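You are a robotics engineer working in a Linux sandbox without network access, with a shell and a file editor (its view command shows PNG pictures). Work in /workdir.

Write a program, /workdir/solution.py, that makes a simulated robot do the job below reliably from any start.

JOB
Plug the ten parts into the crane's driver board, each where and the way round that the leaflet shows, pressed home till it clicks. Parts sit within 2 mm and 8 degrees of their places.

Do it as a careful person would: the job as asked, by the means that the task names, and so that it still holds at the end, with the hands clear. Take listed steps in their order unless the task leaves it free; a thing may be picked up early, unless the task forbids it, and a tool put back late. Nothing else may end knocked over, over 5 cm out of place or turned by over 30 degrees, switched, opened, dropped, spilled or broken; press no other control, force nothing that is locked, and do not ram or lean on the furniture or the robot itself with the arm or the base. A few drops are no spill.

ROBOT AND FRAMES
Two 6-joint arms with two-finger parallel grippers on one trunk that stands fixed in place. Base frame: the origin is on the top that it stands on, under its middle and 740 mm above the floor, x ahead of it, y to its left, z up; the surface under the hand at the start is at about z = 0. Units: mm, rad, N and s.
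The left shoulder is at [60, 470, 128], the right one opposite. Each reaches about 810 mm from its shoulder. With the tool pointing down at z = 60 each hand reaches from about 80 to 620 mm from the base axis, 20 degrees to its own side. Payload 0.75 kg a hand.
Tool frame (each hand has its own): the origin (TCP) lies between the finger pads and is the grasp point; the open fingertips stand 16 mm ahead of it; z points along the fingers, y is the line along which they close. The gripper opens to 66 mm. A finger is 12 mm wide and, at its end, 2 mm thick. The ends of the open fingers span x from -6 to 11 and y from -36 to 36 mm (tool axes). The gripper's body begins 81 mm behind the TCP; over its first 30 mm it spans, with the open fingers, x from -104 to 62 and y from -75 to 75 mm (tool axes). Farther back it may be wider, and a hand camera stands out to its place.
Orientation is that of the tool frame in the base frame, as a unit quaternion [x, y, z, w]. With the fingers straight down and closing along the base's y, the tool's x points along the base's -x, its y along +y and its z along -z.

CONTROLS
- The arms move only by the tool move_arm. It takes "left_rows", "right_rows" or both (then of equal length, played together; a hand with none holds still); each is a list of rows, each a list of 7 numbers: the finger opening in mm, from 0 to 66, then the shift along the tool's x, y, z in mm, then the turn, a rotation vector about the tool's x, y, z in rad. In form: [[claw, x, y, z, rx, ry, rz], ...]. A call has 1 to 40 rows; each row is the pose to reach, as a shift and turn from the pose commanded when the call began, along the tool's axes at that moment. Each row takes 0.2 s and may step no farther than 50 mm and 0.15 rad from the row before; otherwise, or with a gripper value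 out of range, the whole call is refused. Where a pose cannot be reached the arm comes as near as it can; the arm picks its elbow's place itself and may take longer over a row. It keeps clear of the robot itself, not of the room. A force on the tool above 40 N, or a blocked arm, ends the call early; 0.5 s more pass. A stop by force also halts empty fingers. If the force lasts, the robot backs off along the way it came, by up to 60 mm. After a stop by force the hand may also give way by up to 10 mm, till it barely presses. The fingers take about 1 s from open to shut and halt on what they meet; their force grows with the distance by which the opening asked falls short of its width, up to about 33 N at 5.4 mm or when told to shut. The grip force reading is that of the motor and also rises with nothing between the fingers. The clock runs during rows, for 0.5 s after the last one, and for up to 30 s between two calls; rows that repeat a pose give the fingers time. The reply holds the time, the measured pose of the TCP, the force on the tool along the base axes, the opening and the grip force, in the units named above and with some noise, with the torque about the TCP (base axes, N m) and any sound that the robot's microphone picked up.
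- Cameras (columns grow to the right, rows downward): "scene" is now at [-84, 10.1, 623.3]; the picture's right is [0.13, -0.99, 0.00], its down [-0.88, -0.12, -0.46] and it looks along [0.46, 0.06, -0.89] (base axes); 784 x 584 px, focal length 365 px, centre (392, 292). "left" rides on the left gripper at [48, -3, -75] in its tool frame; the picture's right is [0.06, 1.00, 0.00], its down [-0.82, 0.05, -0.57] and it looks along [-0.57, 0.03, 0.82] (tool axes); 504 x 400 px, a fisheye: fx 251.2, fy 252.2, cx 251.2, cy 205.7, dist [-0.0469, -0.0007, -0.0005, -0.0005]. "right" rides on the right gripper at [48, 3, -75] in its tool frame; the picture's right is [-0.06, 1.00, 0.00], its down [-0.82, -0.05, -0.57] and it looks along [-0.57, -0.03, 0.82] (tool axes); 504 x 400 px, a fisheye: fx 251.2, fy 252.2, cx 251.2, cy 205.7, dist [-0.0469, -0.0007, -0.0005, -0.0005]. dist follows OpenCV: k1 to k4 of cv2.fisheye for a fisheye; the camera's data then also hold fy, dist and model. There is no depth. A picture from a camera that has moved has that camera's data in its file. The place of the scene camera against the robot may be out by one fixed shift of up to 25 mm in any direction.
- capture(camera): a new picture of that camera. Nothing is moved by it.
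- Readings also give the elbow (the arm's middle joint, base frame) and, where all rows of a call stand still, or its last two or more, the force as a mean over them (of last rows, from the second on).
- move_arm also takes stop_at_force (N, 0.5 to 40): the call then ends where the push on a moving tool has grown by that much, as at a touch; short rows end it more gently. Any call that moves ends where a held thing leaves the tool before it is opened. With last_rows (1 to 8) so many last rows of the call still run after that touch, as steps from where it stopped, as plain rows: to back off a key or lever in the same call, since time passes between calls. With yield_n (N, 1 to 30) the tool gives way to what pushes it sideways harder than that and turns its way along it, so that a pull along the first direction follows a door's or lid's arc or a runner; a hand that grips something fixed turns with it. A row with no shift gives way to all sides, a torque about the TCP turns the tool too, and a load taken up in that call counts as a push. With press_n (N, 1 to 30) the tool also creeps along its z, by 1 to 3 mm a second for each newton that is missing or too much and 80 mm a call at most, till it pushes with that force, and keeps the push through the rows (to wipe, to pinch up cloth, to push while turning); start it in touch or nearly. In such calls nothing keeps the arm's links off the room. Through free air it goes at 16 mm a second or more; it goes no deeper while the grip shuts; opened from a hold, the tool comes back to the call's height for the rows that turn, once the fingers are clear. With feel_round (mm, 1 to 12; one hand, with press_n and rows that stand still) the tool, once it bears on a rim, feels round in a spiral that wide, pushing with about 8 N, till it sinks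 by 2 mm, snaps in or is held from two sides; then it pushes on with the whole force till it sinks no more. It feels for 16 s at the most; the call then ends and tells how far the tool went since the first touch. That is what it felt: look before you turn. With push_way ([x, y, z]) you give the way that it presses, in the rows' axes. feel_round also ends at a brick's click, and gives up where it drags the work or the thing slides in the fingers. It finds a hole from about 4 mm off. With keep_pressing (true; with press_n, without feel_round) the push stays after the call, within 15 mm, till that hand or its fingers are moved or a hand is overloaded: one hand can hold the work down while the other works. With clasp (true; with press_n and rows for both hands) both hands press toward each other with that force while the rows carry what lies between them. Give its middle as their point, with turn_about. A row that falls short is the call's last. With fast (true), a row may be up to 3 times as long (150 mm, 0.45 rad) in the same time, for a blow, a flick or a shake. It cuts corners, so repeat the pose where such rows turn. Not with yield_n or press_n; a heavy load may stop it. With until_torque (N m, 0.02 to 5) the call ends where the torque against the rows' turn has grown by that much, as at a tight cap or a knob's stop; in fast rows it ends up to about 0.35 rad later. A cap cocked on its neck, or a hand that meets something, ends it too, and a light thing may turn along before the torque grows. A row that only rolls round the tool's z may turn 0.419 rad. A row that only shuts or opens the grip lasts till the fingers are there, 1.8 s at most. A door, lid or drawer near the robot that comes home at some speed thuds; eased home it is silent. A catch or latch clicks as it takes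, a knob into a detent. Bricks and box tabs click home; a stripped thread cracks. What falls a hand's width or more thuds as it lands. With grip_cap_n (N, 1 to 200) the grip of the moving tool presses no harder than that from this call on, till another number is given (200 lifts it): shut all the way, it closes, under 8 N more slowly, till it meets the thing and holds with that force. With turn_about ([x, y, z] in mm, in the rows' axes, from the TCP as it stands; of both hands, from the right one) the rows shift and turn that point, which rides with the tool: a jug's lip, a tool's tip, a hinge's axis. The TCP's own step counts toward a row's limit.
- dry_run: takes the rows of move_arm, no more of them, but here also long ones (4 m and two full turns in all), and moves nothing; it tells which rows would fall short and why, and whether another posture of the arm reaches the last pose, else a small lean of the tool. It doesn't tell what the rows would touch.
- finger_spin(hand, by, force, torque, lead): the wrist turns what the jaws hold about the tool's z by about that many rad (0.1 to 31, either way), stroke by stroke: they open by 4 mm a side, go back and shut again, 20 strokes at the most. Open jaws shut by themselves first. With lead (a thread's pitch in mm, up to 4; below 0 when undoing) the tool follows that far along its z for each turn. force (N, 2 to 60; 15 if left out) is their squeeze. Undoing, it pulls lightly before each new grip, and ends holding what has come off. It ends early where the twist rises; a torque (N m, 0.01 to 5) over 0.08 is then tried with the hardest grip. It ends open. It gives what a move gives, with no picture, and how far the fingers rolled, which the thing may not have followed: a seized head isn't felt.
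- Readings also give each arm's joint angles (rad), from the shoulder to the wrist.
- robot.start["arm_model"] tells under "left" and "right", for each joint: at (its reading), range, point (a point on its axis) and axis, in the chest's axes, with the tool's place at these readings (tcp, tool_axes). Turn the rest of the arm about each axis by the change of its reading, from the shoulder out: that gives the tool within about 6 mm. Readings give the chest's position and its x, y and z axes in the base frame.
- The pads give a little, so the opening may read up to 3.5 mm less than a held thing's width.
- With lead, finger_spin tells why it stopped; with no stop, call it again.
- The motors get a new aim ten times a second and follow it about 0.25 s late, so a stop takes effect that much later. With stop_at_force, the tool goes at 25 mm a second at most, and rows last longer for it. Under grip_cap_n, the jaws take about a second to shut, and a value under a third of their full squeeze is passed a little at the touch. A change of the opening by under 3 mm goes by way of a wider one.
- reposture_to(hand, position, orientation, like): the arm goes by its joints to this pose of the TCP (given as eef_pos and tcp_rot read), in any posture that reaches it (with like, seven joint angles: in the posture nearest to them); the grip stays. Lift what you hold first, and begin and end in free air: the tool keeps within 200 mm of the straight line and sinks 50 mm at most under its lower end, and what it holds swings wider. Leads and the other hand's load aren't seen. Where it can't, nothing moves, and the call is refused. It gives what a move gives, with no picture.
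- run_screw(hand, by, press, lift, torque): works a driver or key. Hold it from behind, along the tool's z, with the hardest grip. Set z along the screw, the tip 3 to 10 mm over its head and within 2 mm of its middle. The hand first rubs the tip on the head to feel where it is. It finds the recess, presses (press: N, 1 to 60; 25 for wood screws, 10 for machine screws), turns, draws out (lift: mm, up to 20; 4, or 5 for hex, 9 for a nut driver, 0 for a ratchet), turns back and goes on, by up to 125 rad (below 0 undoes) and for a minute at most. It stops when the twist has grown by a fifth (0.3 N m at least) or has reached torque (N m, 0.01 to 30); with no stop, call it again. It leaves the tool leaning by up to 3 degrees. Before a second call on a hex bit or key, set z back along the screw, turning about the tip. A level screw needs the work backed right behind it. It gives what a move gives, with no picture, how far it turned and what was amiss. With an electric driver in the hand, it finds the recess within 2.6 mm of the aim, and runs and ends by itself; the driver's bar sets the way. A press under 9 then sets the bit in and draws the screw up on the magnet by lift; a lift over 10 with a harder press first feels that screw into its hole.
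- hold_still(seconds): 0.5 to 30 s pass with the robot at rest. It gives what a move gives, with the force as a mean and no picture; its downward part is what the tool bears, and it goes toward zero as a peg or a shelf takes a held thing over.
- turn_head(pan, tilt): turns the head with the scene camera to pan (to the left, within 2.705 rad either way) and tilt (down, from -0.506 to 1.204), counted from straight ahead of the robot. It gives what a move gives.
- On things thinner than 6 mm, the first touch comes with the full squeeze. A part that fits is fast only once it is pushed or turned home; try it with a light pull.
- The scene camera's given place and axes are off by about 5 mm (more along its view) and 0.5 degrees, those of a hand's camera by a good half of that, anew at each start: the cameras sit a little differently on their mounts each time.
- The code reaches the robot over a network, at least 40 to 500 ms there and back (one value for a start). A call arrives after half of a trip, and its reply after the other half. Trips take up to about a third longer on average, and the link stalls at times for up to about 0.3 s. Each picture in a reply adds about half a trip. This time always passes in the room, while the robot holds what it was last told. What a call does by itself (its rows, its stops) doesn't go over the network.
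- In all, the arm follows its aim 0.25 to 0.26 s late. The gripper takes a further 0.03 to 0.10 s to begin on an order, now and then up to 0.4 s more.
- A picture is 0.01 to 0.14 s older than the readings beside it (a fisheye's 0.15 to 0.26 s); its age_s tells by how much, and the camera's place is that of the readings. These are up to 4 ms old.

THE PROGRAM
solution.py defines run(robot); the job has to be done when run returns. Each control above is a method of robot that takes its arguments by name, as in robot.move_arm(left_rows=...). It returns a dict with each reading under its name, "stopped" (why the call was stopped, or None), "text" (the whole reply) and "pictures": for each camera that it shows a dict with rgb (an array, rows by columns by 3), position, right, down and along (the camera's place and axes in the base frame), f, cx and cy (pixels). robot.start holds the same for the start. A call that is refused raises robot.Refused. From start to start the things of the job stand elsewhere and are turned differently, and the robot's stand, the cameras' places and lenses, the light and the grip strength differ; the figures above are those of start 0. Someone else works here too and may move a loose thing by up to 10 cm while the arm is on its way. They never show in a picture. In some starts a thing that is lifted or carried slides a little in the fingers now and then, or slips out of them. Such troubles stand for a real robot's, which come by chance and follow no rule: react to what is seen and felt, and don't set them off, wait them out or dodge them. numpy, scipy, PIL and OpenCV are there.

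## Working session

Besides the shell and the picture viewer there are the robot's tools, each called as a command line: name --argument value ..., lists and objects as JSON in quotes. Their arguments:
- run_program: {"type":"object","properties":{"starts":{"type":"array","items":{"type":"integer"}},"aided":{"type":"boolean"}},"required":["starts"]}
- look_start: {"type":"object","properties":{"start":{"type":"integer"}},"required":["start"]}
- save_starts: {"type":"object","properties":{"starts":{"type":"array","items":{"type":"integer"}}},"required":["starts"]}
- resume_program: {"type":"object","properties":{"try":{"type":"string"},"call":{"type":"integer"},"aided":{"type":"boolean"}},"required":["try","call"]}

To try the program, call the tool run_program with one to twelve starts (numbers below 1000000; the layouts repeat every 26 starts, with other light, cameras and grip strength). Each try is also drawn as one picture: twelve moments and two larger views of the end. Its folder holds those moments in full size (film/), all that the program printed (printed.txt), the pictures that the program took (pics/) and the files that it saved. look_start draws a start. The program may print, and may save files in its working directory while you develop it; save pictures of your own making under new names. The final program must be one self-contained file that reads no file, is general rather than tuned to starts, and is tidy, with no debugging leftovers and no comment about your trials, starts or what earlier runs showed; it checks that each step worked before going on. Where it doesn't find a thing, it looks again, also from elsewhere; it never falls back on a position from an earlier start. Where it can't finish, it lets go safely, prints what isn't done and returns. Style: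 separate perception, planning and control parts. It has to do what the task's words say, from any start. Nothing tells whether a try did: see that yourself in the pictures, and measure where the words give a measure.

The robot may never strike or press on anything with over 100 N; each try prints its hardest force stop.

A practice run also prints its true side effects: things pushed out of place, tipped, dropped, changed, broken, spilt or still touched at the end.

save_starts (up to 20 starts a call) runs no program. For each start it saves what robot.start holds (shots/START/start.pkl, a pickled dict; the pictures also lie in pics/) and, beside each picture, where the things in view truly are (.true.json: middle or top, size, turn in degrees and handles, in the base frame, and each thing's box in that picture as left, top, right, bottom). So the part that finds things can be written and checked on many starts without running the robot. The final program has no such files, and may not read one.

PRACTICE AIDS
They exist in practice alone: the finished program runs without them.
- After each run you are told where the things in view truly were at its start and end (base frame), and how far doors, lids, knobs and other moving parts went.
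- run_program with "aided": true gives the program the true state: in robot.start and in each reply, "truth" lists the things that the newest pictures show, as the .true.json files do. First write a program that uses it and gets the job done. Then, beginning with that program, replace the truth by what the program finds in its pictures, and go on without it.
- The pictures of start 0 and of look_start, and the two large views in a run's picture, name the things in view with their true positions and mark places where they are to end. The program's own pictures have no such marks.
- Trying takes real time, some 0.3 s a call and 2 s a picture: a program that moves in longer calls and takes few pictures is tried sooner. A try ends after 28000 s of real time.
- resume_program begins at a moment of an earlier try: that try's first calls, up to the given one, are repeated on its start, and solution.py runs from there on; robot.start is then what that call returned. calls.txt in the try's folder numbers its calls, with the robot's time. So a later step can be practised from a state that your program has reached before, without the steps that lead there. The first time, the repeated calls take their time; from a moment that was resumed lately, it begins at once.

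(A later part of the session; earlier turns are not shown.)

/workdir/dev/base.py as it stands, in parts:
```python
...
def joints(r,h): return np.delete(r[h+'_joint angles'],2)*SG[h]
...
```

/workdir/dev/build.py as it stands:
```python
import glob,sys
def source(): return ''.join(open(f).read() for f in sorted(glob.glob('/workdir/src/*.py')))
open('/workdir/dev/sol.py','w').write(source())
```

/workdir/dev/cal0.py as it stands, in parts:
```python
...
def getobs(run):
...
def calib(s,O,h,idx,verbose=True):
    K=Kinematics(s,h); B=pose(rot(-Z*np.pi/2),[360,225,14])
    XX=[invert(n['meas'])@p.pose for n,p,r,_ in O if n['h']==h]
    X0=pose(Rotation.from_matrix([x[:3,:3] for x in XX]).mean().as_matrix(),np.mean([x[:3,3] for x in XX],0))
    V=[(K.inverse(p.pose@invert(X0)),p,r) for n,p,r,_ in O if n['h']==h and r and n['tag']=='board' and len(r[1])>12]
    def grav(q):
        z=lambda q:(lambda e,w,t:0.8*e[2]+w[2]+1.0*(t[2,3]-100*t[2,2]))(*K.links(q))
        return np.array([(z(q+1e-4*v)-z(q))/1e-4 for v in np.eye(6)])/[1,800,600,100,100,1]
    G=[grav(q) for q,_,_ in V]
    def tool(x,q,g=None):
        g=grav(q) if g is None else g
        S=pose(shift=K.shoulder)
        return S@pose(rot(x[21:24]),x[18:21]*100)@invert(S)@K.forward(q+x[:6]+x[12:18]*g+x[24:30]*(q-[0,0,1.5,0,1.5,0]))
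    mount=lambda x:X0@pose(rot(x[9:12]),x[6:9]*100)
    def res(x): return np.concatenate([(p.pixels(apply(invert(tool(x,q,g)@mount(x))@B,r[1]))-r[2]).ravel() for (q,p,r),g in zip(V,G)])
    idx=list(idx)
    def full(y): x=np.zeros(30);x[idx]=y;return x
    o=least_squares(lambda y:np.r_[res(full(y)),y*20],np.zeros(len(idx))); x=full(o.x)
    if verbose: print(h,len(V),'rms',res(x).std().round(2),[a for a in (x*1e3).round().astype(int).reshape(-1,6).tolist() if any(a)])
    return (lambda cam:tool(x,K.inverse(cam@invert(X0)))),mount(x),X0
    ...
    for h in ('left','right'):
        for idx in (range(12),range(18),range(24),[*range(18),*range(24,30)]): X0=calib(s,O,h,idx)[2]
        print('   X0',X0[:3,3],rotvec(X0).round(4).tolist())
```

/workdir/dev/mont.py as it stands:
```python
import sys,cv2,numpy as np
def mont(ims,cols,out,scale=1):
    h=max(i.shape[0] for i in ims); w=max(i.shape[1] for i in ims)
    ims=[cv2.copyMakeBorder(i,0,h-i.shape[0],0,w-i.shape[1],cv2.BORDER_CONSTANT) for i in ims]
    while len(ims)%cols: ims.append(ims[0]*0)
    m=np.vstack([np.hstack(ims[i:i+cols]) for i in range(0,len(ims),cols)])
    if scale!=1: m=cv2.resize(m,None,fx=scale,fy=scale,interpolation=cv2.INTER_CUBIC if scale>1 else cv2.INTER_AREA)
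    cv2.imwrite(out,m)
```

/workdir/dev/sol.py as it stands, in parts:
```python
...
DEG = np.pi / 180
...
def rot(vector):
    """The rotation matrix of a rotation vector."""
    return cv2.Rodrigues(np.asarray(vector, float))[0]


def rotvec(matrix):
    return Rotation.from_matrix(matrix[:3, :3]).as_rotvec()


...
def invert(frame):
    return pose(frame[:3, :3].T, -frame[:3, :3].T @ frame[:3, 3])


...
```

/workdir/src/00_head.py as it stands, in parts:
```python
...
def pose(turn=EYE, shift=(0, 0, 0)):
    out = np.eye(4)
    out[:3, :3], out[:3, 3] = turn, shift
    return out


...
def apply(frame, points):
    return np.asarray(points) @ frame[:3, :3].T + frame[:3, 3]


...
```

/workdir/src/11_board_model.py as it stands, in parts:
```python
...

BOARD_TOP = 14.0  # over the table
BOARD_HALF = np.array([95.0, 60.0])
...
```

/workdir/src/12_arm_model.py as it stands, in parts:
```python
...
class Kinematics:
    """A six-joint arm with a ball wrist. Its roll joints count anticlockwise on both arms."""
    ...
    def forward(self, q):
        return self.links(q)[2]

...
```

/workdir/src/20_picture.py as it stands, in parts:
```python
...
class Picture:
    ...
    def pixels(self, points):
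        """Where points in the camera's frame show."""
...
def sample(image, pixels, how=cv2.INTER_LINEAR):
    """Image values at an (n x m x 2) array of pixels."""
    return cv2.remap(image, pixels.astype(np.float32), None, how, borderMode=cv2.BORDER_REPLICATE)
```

```bash
cd /workdir; sed -i 's/^BOARD_TOP = 14.0/BOARD_TOP = 18.0/' src/11_board_model.py; python3 dev/build.py
python3 - <<'E'
s=open('dev/cal0.py').read()
s=s.replace("K=Kinematics(s,h); B=pose(rot(-Z*np.pi/2),[360,225,14])","K=Kinematics(s,h); K2=Kinematics(s,h); B=pose(rot(-Z*np.pi/2),[360,225,18])")
s=s.replace("S=pose(shift=K.shoulder)","S=pose(shift=K.shoulder); K2.upper=K.upper+100*x[24]; K2.fore=K.fore+100*x[25]")
s=s.replace("@K.forward(q+x[:6]+x[12:18]*g+x[24:30]*(q-[0,0,1.5,0,1.5,0]))","@K2.forward(q+x[:6]+x[12:18]*g)")
s=s.replace("for idx in (range(12),range(18),range(24),[*range(18),*range(24,30)])","for idx in (range(12),[*range(12),18,19,20],[*range(12),*range(18,24)],[*range(12),24,25],range(26))").replace("        print('   X0'","        0 and print('   X0'")
open('dev/cal0.py','w').write(s)
E
time python3 dev/cal0.py | grep -v '^[0-9]'
```

```text
left 22 rms 1.03 [[-18, 1, 7, 21, -29, 15], [14, 45, 7, 3, -8, 4]]
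left 22 rms 0.23 [[-7, -1, -4, 20, -26, 15], [5, 30, 8, 1, -6, 11], [-65, -4, -25, 0, 0, 0]]
left 22 rms 0.23 [[-4, -3, -4, 20, -26, 15], [6, 30, 8, 1, -6, 11], [-60, -3, -15, 0, 5, -4]]
left 22 rms 0.53 [[-18, 9, -5, 21, -28, 10], [0, 46, -12, 1, -3, 11], [-41, -37, 0, 0, 0, 0]]
left 22 rms 0.21 [[-3, -13, -5, 21, -26, 15], [5, 30, 10, 2, -6, 11], [0, -7, -8, -1, -1, 0], [-59, -4, -6, -2, 3, -3], [-4, 20, 0, 0, 0, 0]]
right 17 rms 0.37 [[0, 1, -3, -25, 30, -6], [11, -18, -49, 0, 9, -7]]
right 17 rms 0.25 [[10, -4, 2, -25, 33, -3], [11, -13, -63, -1, 8, -4], [72, -4, -27, 0, 0, 0]]
right 17 rms 0.23 [[5, -4, 1, -25, 33, -3], [11, -13, -64, -1, 8, -5], [87, -9, -23, 2, 6, 5]]
right 17 rms 0.33 [[1, 1, -1, -26, 33, -5], [13, -15, -59, -1, 8, -7], [8, 11, 0, 0, 0, 0]]
right 17 rms 0.2 [[5, 14, 18, -24, 29, -3], [12, -26, -49, -2, 8, -5], [0, -2, 12, -11, -6, 0], [84, -13, -3, 23, -4, 5], [-1, 1, 0, 0, 0, 0]]
left 22 rms 1.39 [[11, -5, 14, -52, -33, -6], [31, -11, 65, -2, 0, -25]]
left 22 rms 0.23 [[16, -5, 2, -50, -33, -9], [18, -30, 73, -6, 6, -16], [-60, 16, -11, 0, 0, 0]]
left 22 rms 0.22 [[8, -4, 2, -50, -33, -8], [18, -29, 73, -6, 6, -16], [-56, 20, -7, -4, 3, 8]]
left 22 rms 0.51 [[9, 1, 3, -50, -36, -11], [17, -5, 47, -4, 7, -18], [-44, -39, 0, 0, 0, 0]]
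left 22 rms 0.21 [[8, 0, 2, -50, -33, -9], [17, -27, 69, -6, 6, -16], [0, 1, 2, 2, 2, 0], [-56, 20, -11, -4, 3, 8], [-1, -3, 0, 0, 0, 0]]
right 21 rms 0.37 [[4, 4, 1, -32, 23, -17], [-13, 2, 18, -1, 7, -8]]
right 21 rms 0.21 [[10, 4, 3, -32, 27, -14], [-9, 14, 1, -1, 5, -8], [55, 9, -3, 0, 0, 0]]
right 21 rms 0.2 [[5, 4, 3, -32, 27, -14], [-9, 14, 1, -1, 5, -8], [50, 11, -7, -1, -3, 5]]
right 21 rms 0.27 [[4, 5, 2, -32, 28, -16], [-11, 9, 5, -2, 6, -9], [17, 11, 0, 0, 0, 0]]
right 21 rms 0.19 [[5, 12, -4, -32, 28, -14], [-9, 16, -1, -1, 5, -8], [0, 4, -4, 3, 2, 0], [45, 4, -14, -2, -2, 5], [21, -13, 0, 0, 0, 0]]
left 22 rms 0.37 [[-1, -3, 10, -4, -17, 29], [20, -24, -28, 7, -9, 18]]
left 22 rms 0.26 [[1, 1, 6, -4, -16, 30], [24, -29, -24, 6, -10, 16], [-18, 0, 6, 0, 0, 0]]
left 22 rms 0.26 [[1, 5, 5, -4, -16, 30], [25, -28, -24, 6, -10, 16], [-24, 2, -2, -2, -5, 1]]
left 22 rms 0.28 [[-1, 0, 5, -5, -16, 29], [24, -23, -31, 6, -10, 15], [-14, -11, 0, 0, 0, 0]]
left 22 rms 0.25 [[1, 13, 4, -5, -15, 31], [25, -25, -28, 6, -11, 15], [0, 3, 3, 0, 0, 0], [-20, -2, -7, -3, -7, 1], [-8, -12, 0, 0, 0, 0]]
right 22 rms 0.4 [[18, 6, -6, -51, -4, -21], [-11, -33, 32, -8, 10, -12]]
right 22 rms 0.33 [[13, 3, -4, -51, 0, -21], [-8, -17, 17, -6, 10, -13], [-24, 38, -28, 0, 0, 0]]
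right 22 rms 0.31 [[6, -15, -3, -51, 1, -21], [-9, -17, 17, -6, 10, -13], [-21, 41, -8, -17, 10, 6]]
right 22 rms 0.37 [[18, 6, -4, -51, -1, -20], [-10, -25, 24, -7, 10, -12], [15, 7, 0, 0, 0, 0]]
right 22 rms 0.28 [[7, -8, -27, -52, 2, -21], [-10, -9, 8, -5, 10, -12], [0, 11, -17, 3, 3, 0], [-5, 68, -17, -31, 16, 7], [0, -35, 0, 0, 0, 0]]
left 22 rms 1.2 [[-26, 3, 7, 41, -30, -51], [-34, 23, -91, 0, 26, -25]]
left 22 rms 0.32 [[-14, 0, -6, 44, -30, -45], [-26, 16, -85, 0, 22, -25], [-77, -13, -24, 0, 0, 0]]
left 22 rms 0.31 [[-7, -4, -5, 44, -29, -45], [-25, 15, -85, -1, 22, -25], [-71, -16, -9, 2, 7, -7]]
left 22 rms 0.58 [[-29, 9, -6, 45, -32, -52], [-32, 32, -105, -1, 26, -27], [-42, -39, 0, 0, 0, 0]]
left 22 rms 0.29 [[-6, 11, -2, 43, -30, -45], [-25, 14, -84, -1, 22, -25], [0, 5, 7, -5, -5, 0], [-63, -21, -2, -2, 3, -6], [-11, -19, 0, 0, 0, 0]]
right 22 rms 0.25 [[-6, 2, 2, 10, -1, -15], [-4, -21, -35, -4, 8, -9]]
right 22 rms 0.22 [[-2, 3, 2, 10, -1, -14], [-4, -21, -34, -4, 8, -9], [31, -16, 0, 0, 0, 0]]
right 22 rms 0.21 [[-1, 4, 1, 10, -1, -14], [-4, -20, -34, -4, 8, -8], [26, -15, -4, 0, -2, -1]]
right 22 rms 0.25 [[-6, 2, 2, 10, -1, -15], [-4, -21, -34, -4, 8, -9], [-3, 0, 0, 0, 0, 0]]
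right 22 rms 0.21 [[-1, -3, 5, 10, 0, -14], [-5, -16, -41, -4, 8, -8], [0, 1, 5, 4, 1, 0], [27, -11, -8, -9, 2, -1], [2, -4, 0, 0, 0, 0]]
real	0m11.882s
user	0m21.393s
sys	0m0.239s
```

```bash
cd /workdir
cat > /tmp/a.py <<'E'
from cal0 import *
from mont import *
IDX=[*range(12),*range(18,24)]
for st in (10,5):
    s,O=getobs(f'006_start{st}'); tool,M,X0=calib(s,O,'left',IDX,0); B=pose(rot(-Z*np.pi/2),[360,225,18])
    for n,p,r,l in O:
        if n['tag']=='touch' and r and n['cmd'][2,3]<45:
            T=invert(r[0])@invert(M); Tk=invert(B)@tool(p.pose)
            print(n['cmd'][2,3].round(),len(r[1]),T[:3,3],T[:3,2],(T-Tk)[:3,3],rotvec(T@invert(Tk))/DEG,l['left_ft_force'])
s,O=getobs('006_start14')
g=lambda p:(255*(p.rgb[::-1,::-1,::-1]/255)**0.55).astype(np.uint8)
mont([g(p)[30:380,70:430] for n,p,r,l in O if n['tag']=='pair' and n['h']=='right'][:6],3,'/tmp/a.png',1.4)
E
export PYTHONPATH=/workdir/dev; python3 /tmp/a.py
```

```text
Traceback (most recent call last):
  File "/tmp/a.py", line 1, in <module>
    from cal0 import *
  File "/workdir/dev/cal0.py", line 2, in <module>
    import base,pickle,time,json,os
  File "/workdir/dev/base.py", line 1, in <module>
    import numpy as np, os, time, pickle, cv2
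ModuleNotFoundError: No module named 'cv2'
```

View /tmp/a.png

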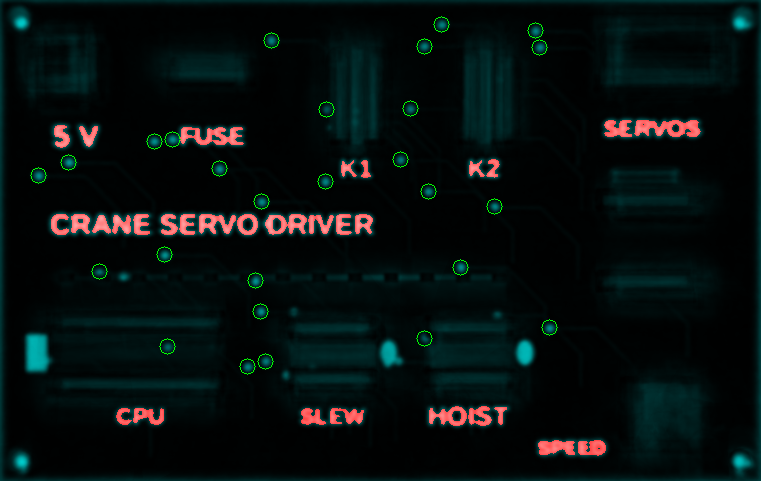

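```bash
cd /workdir; printf '#!/bin/bash\ncd /workdir; python3 dev/build.py; OPENBLAS_NUM_THREADS=1 PYTHONPATH=$PYTHONPATH:/workdir/dev exec python3 "$@"\n' > py; chmod +x py; ./py /tmp/a.py
```

```text
44.0 23 [35.3  -5.37 29.75] [ 0.02  0.04 -1.  ] [-0.27  0.15 -0.36] [ 0.09 -0.22 -0.08] [-1.7, 1.9, 4.6]
41.0 23 [35.83 -4.82 26.14] [ 0.02  0.04 -1.  ] [-0.15 -0.09 -0.1 ] [ 0.06 -0.25 -0.09] [-4.3, 3.0, 5.1]
38.0 23 [36.11 -4.49 24.67] [ 0.02  0.04 -1.  ] [-0.2   0.35  0.03] [ 0.1  -0.24 -0.07] [-3.2, 2.6, 4.4]
35.0 23 [37.09 -3.41 21.96] [ 0.02  0.04 -1.  ] [-0.11  0.14 -0.13] [ 0.06 -0.22 -0.07] [0.7, -0.5, 5.4]
32.0 22 [37.7  -2.74 19.9 ] [ 0.02  0.04 -1.  ] [-0.02  0.13  0.04] [ 0.05 -0.23 -0.08] [2.0, -3.1, 6.4]
29.0 22 [37.83 -2.58 17.28] [ 0.03  0.04 -1.  ] [-0.09  0.21  0.06] [ 0.04 -0.25 -0.07] [3.2, -2.5, 6.5]
26.0 22 [37.87 -2.52 15.76] [ 0.02  0.04 -1.  ] [ 0.02  0.44 -0.18] [ 0.01 -0.19 -0.08] [4.3, -5.2, 12.2]
23.0 22 [37.85 -2.52 15.75] [ 0.03  0.04 -1.  ] [ 0.05  0.39 -0.13] [ 0.01 -0.19 -0.07] [3.7, -4.9, 18.4]
20.0 22 [37.84 -2.56 15.77] [ 0.03  0.04 -1.  ] [-0.29  0.24 -0.19] [ 0.04 -0.2  -0.08] [0.2, -0.7, 22.9]
44.0 22 [35.94 -4.18 33.26] [ 0.07  0.01 -1.  ] [0.04 0.14 0.11] [ 0.07 -0.11 -0.04] [1.0, -1.3, 6.0]
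41.0 22 [35.8  -3.87 30.7 ] [ 0.07  0.   -1.  ] [-0.15  0.02 -0.29] [ 0.07 -0.08 -0.03] [0.9, -1.1, 5.6]
35.0 20 [35.67 -3.25 23.82] [ 0.07  0.   -1.  ] [-0.17  0.22 -0.01] [ 0.05 -0.09 -0.03] [0.5, -2.3, 4.7]
```

View /tmp/a.png

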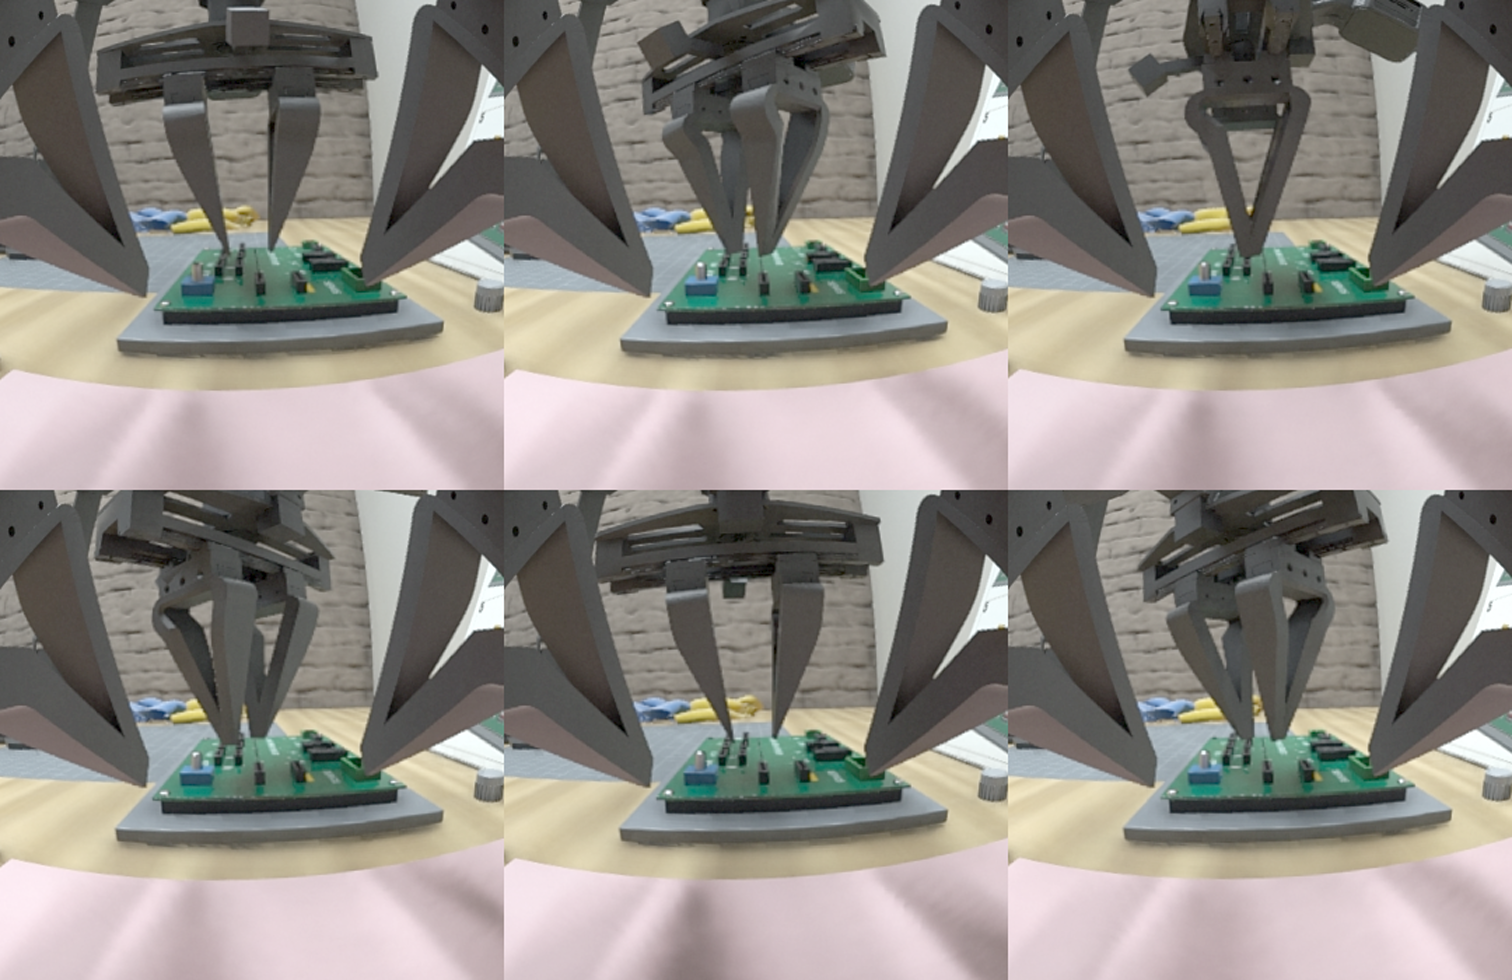

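```bash
cd /workdir; cat > dev/viz.py <<'E'
import numpy as np,cv2
from mont import mont
def grid(im,x0,y0,S,step=10,gam=0.5):
    im=(np.clip(im/255,0,1)**gam*280).clip(0,255).astype(np.uint8)[...,::-1].copy(); o=im.copy()
    for x in range(int(np.ceil(x0/step))*step,int(x0+im.shape[1]/S)+1,step):
        cv2.line(o,(int((x-x0)*S),0),(int((x-x0)*S),9999),(255,255,0)); cv2.putText(im,str(x),(int((x-x0)*S)-10,12),0,.4,(0,0,255))
    for y in range(int(np.ceil(y0/step))*step,int(y0+im.shape[0]/S)+1,step):
        cv2.line(o,(0,int((y-y0)*S)),(9999,int((y-y0)*S)),(255,255,0)); cv2.putText(im,str(y),(2,int((y-y0)*S)+4),0,.4,(0,0,255))
    return cv2.addWeighted(im,.8,o,.2,0)
E
cat > /tmp/a.py <<'E'
from cal0 import *
from viz import *
IDX=[*range(12),*range(18,24)]
s,O=getobs('006_start14')
tl,Ml,_=calib(s,O,'left',IDX,0);tr,Mr,_=calib(s,O,'right',IDX,0)
Pp=[(n,p) for n,p,r,l in O if n['tag']=='pair']
ims=[]
for k,ax,off in ((0,0,10),(2,1,-12),(4,0,-8)):
    c=invert(tr(Pp[2*k+1][1].pose)@Mr)@tl(Pp[2*k][1].pose); p=Pp[2*k+1][1]; print(invert(c)[:3,3],Pp[2*k][0]['w'])
    a,z=np.meshgrid(np.arange(-65,65,.25),np.arange(-105,25,.25)); G=np.dstack([a*0+off,a,z] if ax==0 else [a,a*0+off,z])
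    ims.append(grid(sample(p.rgb,p.pixels(apply(c,G)),2),-65,-105,4))
F=[(n,p) for n,p,r,l in O if n['tag']=='finger' and n['h']=='left']
for n,p in (F[0],F[3]):
    ims.append(grid(cv2.resize(p.rgb[110:370,0:260],None,fx=2,fy=2,interpolation=2),0,110,2,20))
n,p=F[0]
a,z=np.meshgrid(np.arange(-32,32,.125),np.arange(-40,24,.125)); G=np.dstack([a,-33-(16-z)*0.04,z])
ims.append(grid(sample(p.rgb,p.pixels(apply(invert(Ml),G)),2),-32,-40,8,5))
mont(ims,3,'/tmp/a.png')
E
./py /tmp/a.py
```

```text
[181.67   1.77 -11.11] 19.8
[   1.35 -179.51  -10.29] 19.8
[-178.67   -3.2    -9.76] 19.8
```

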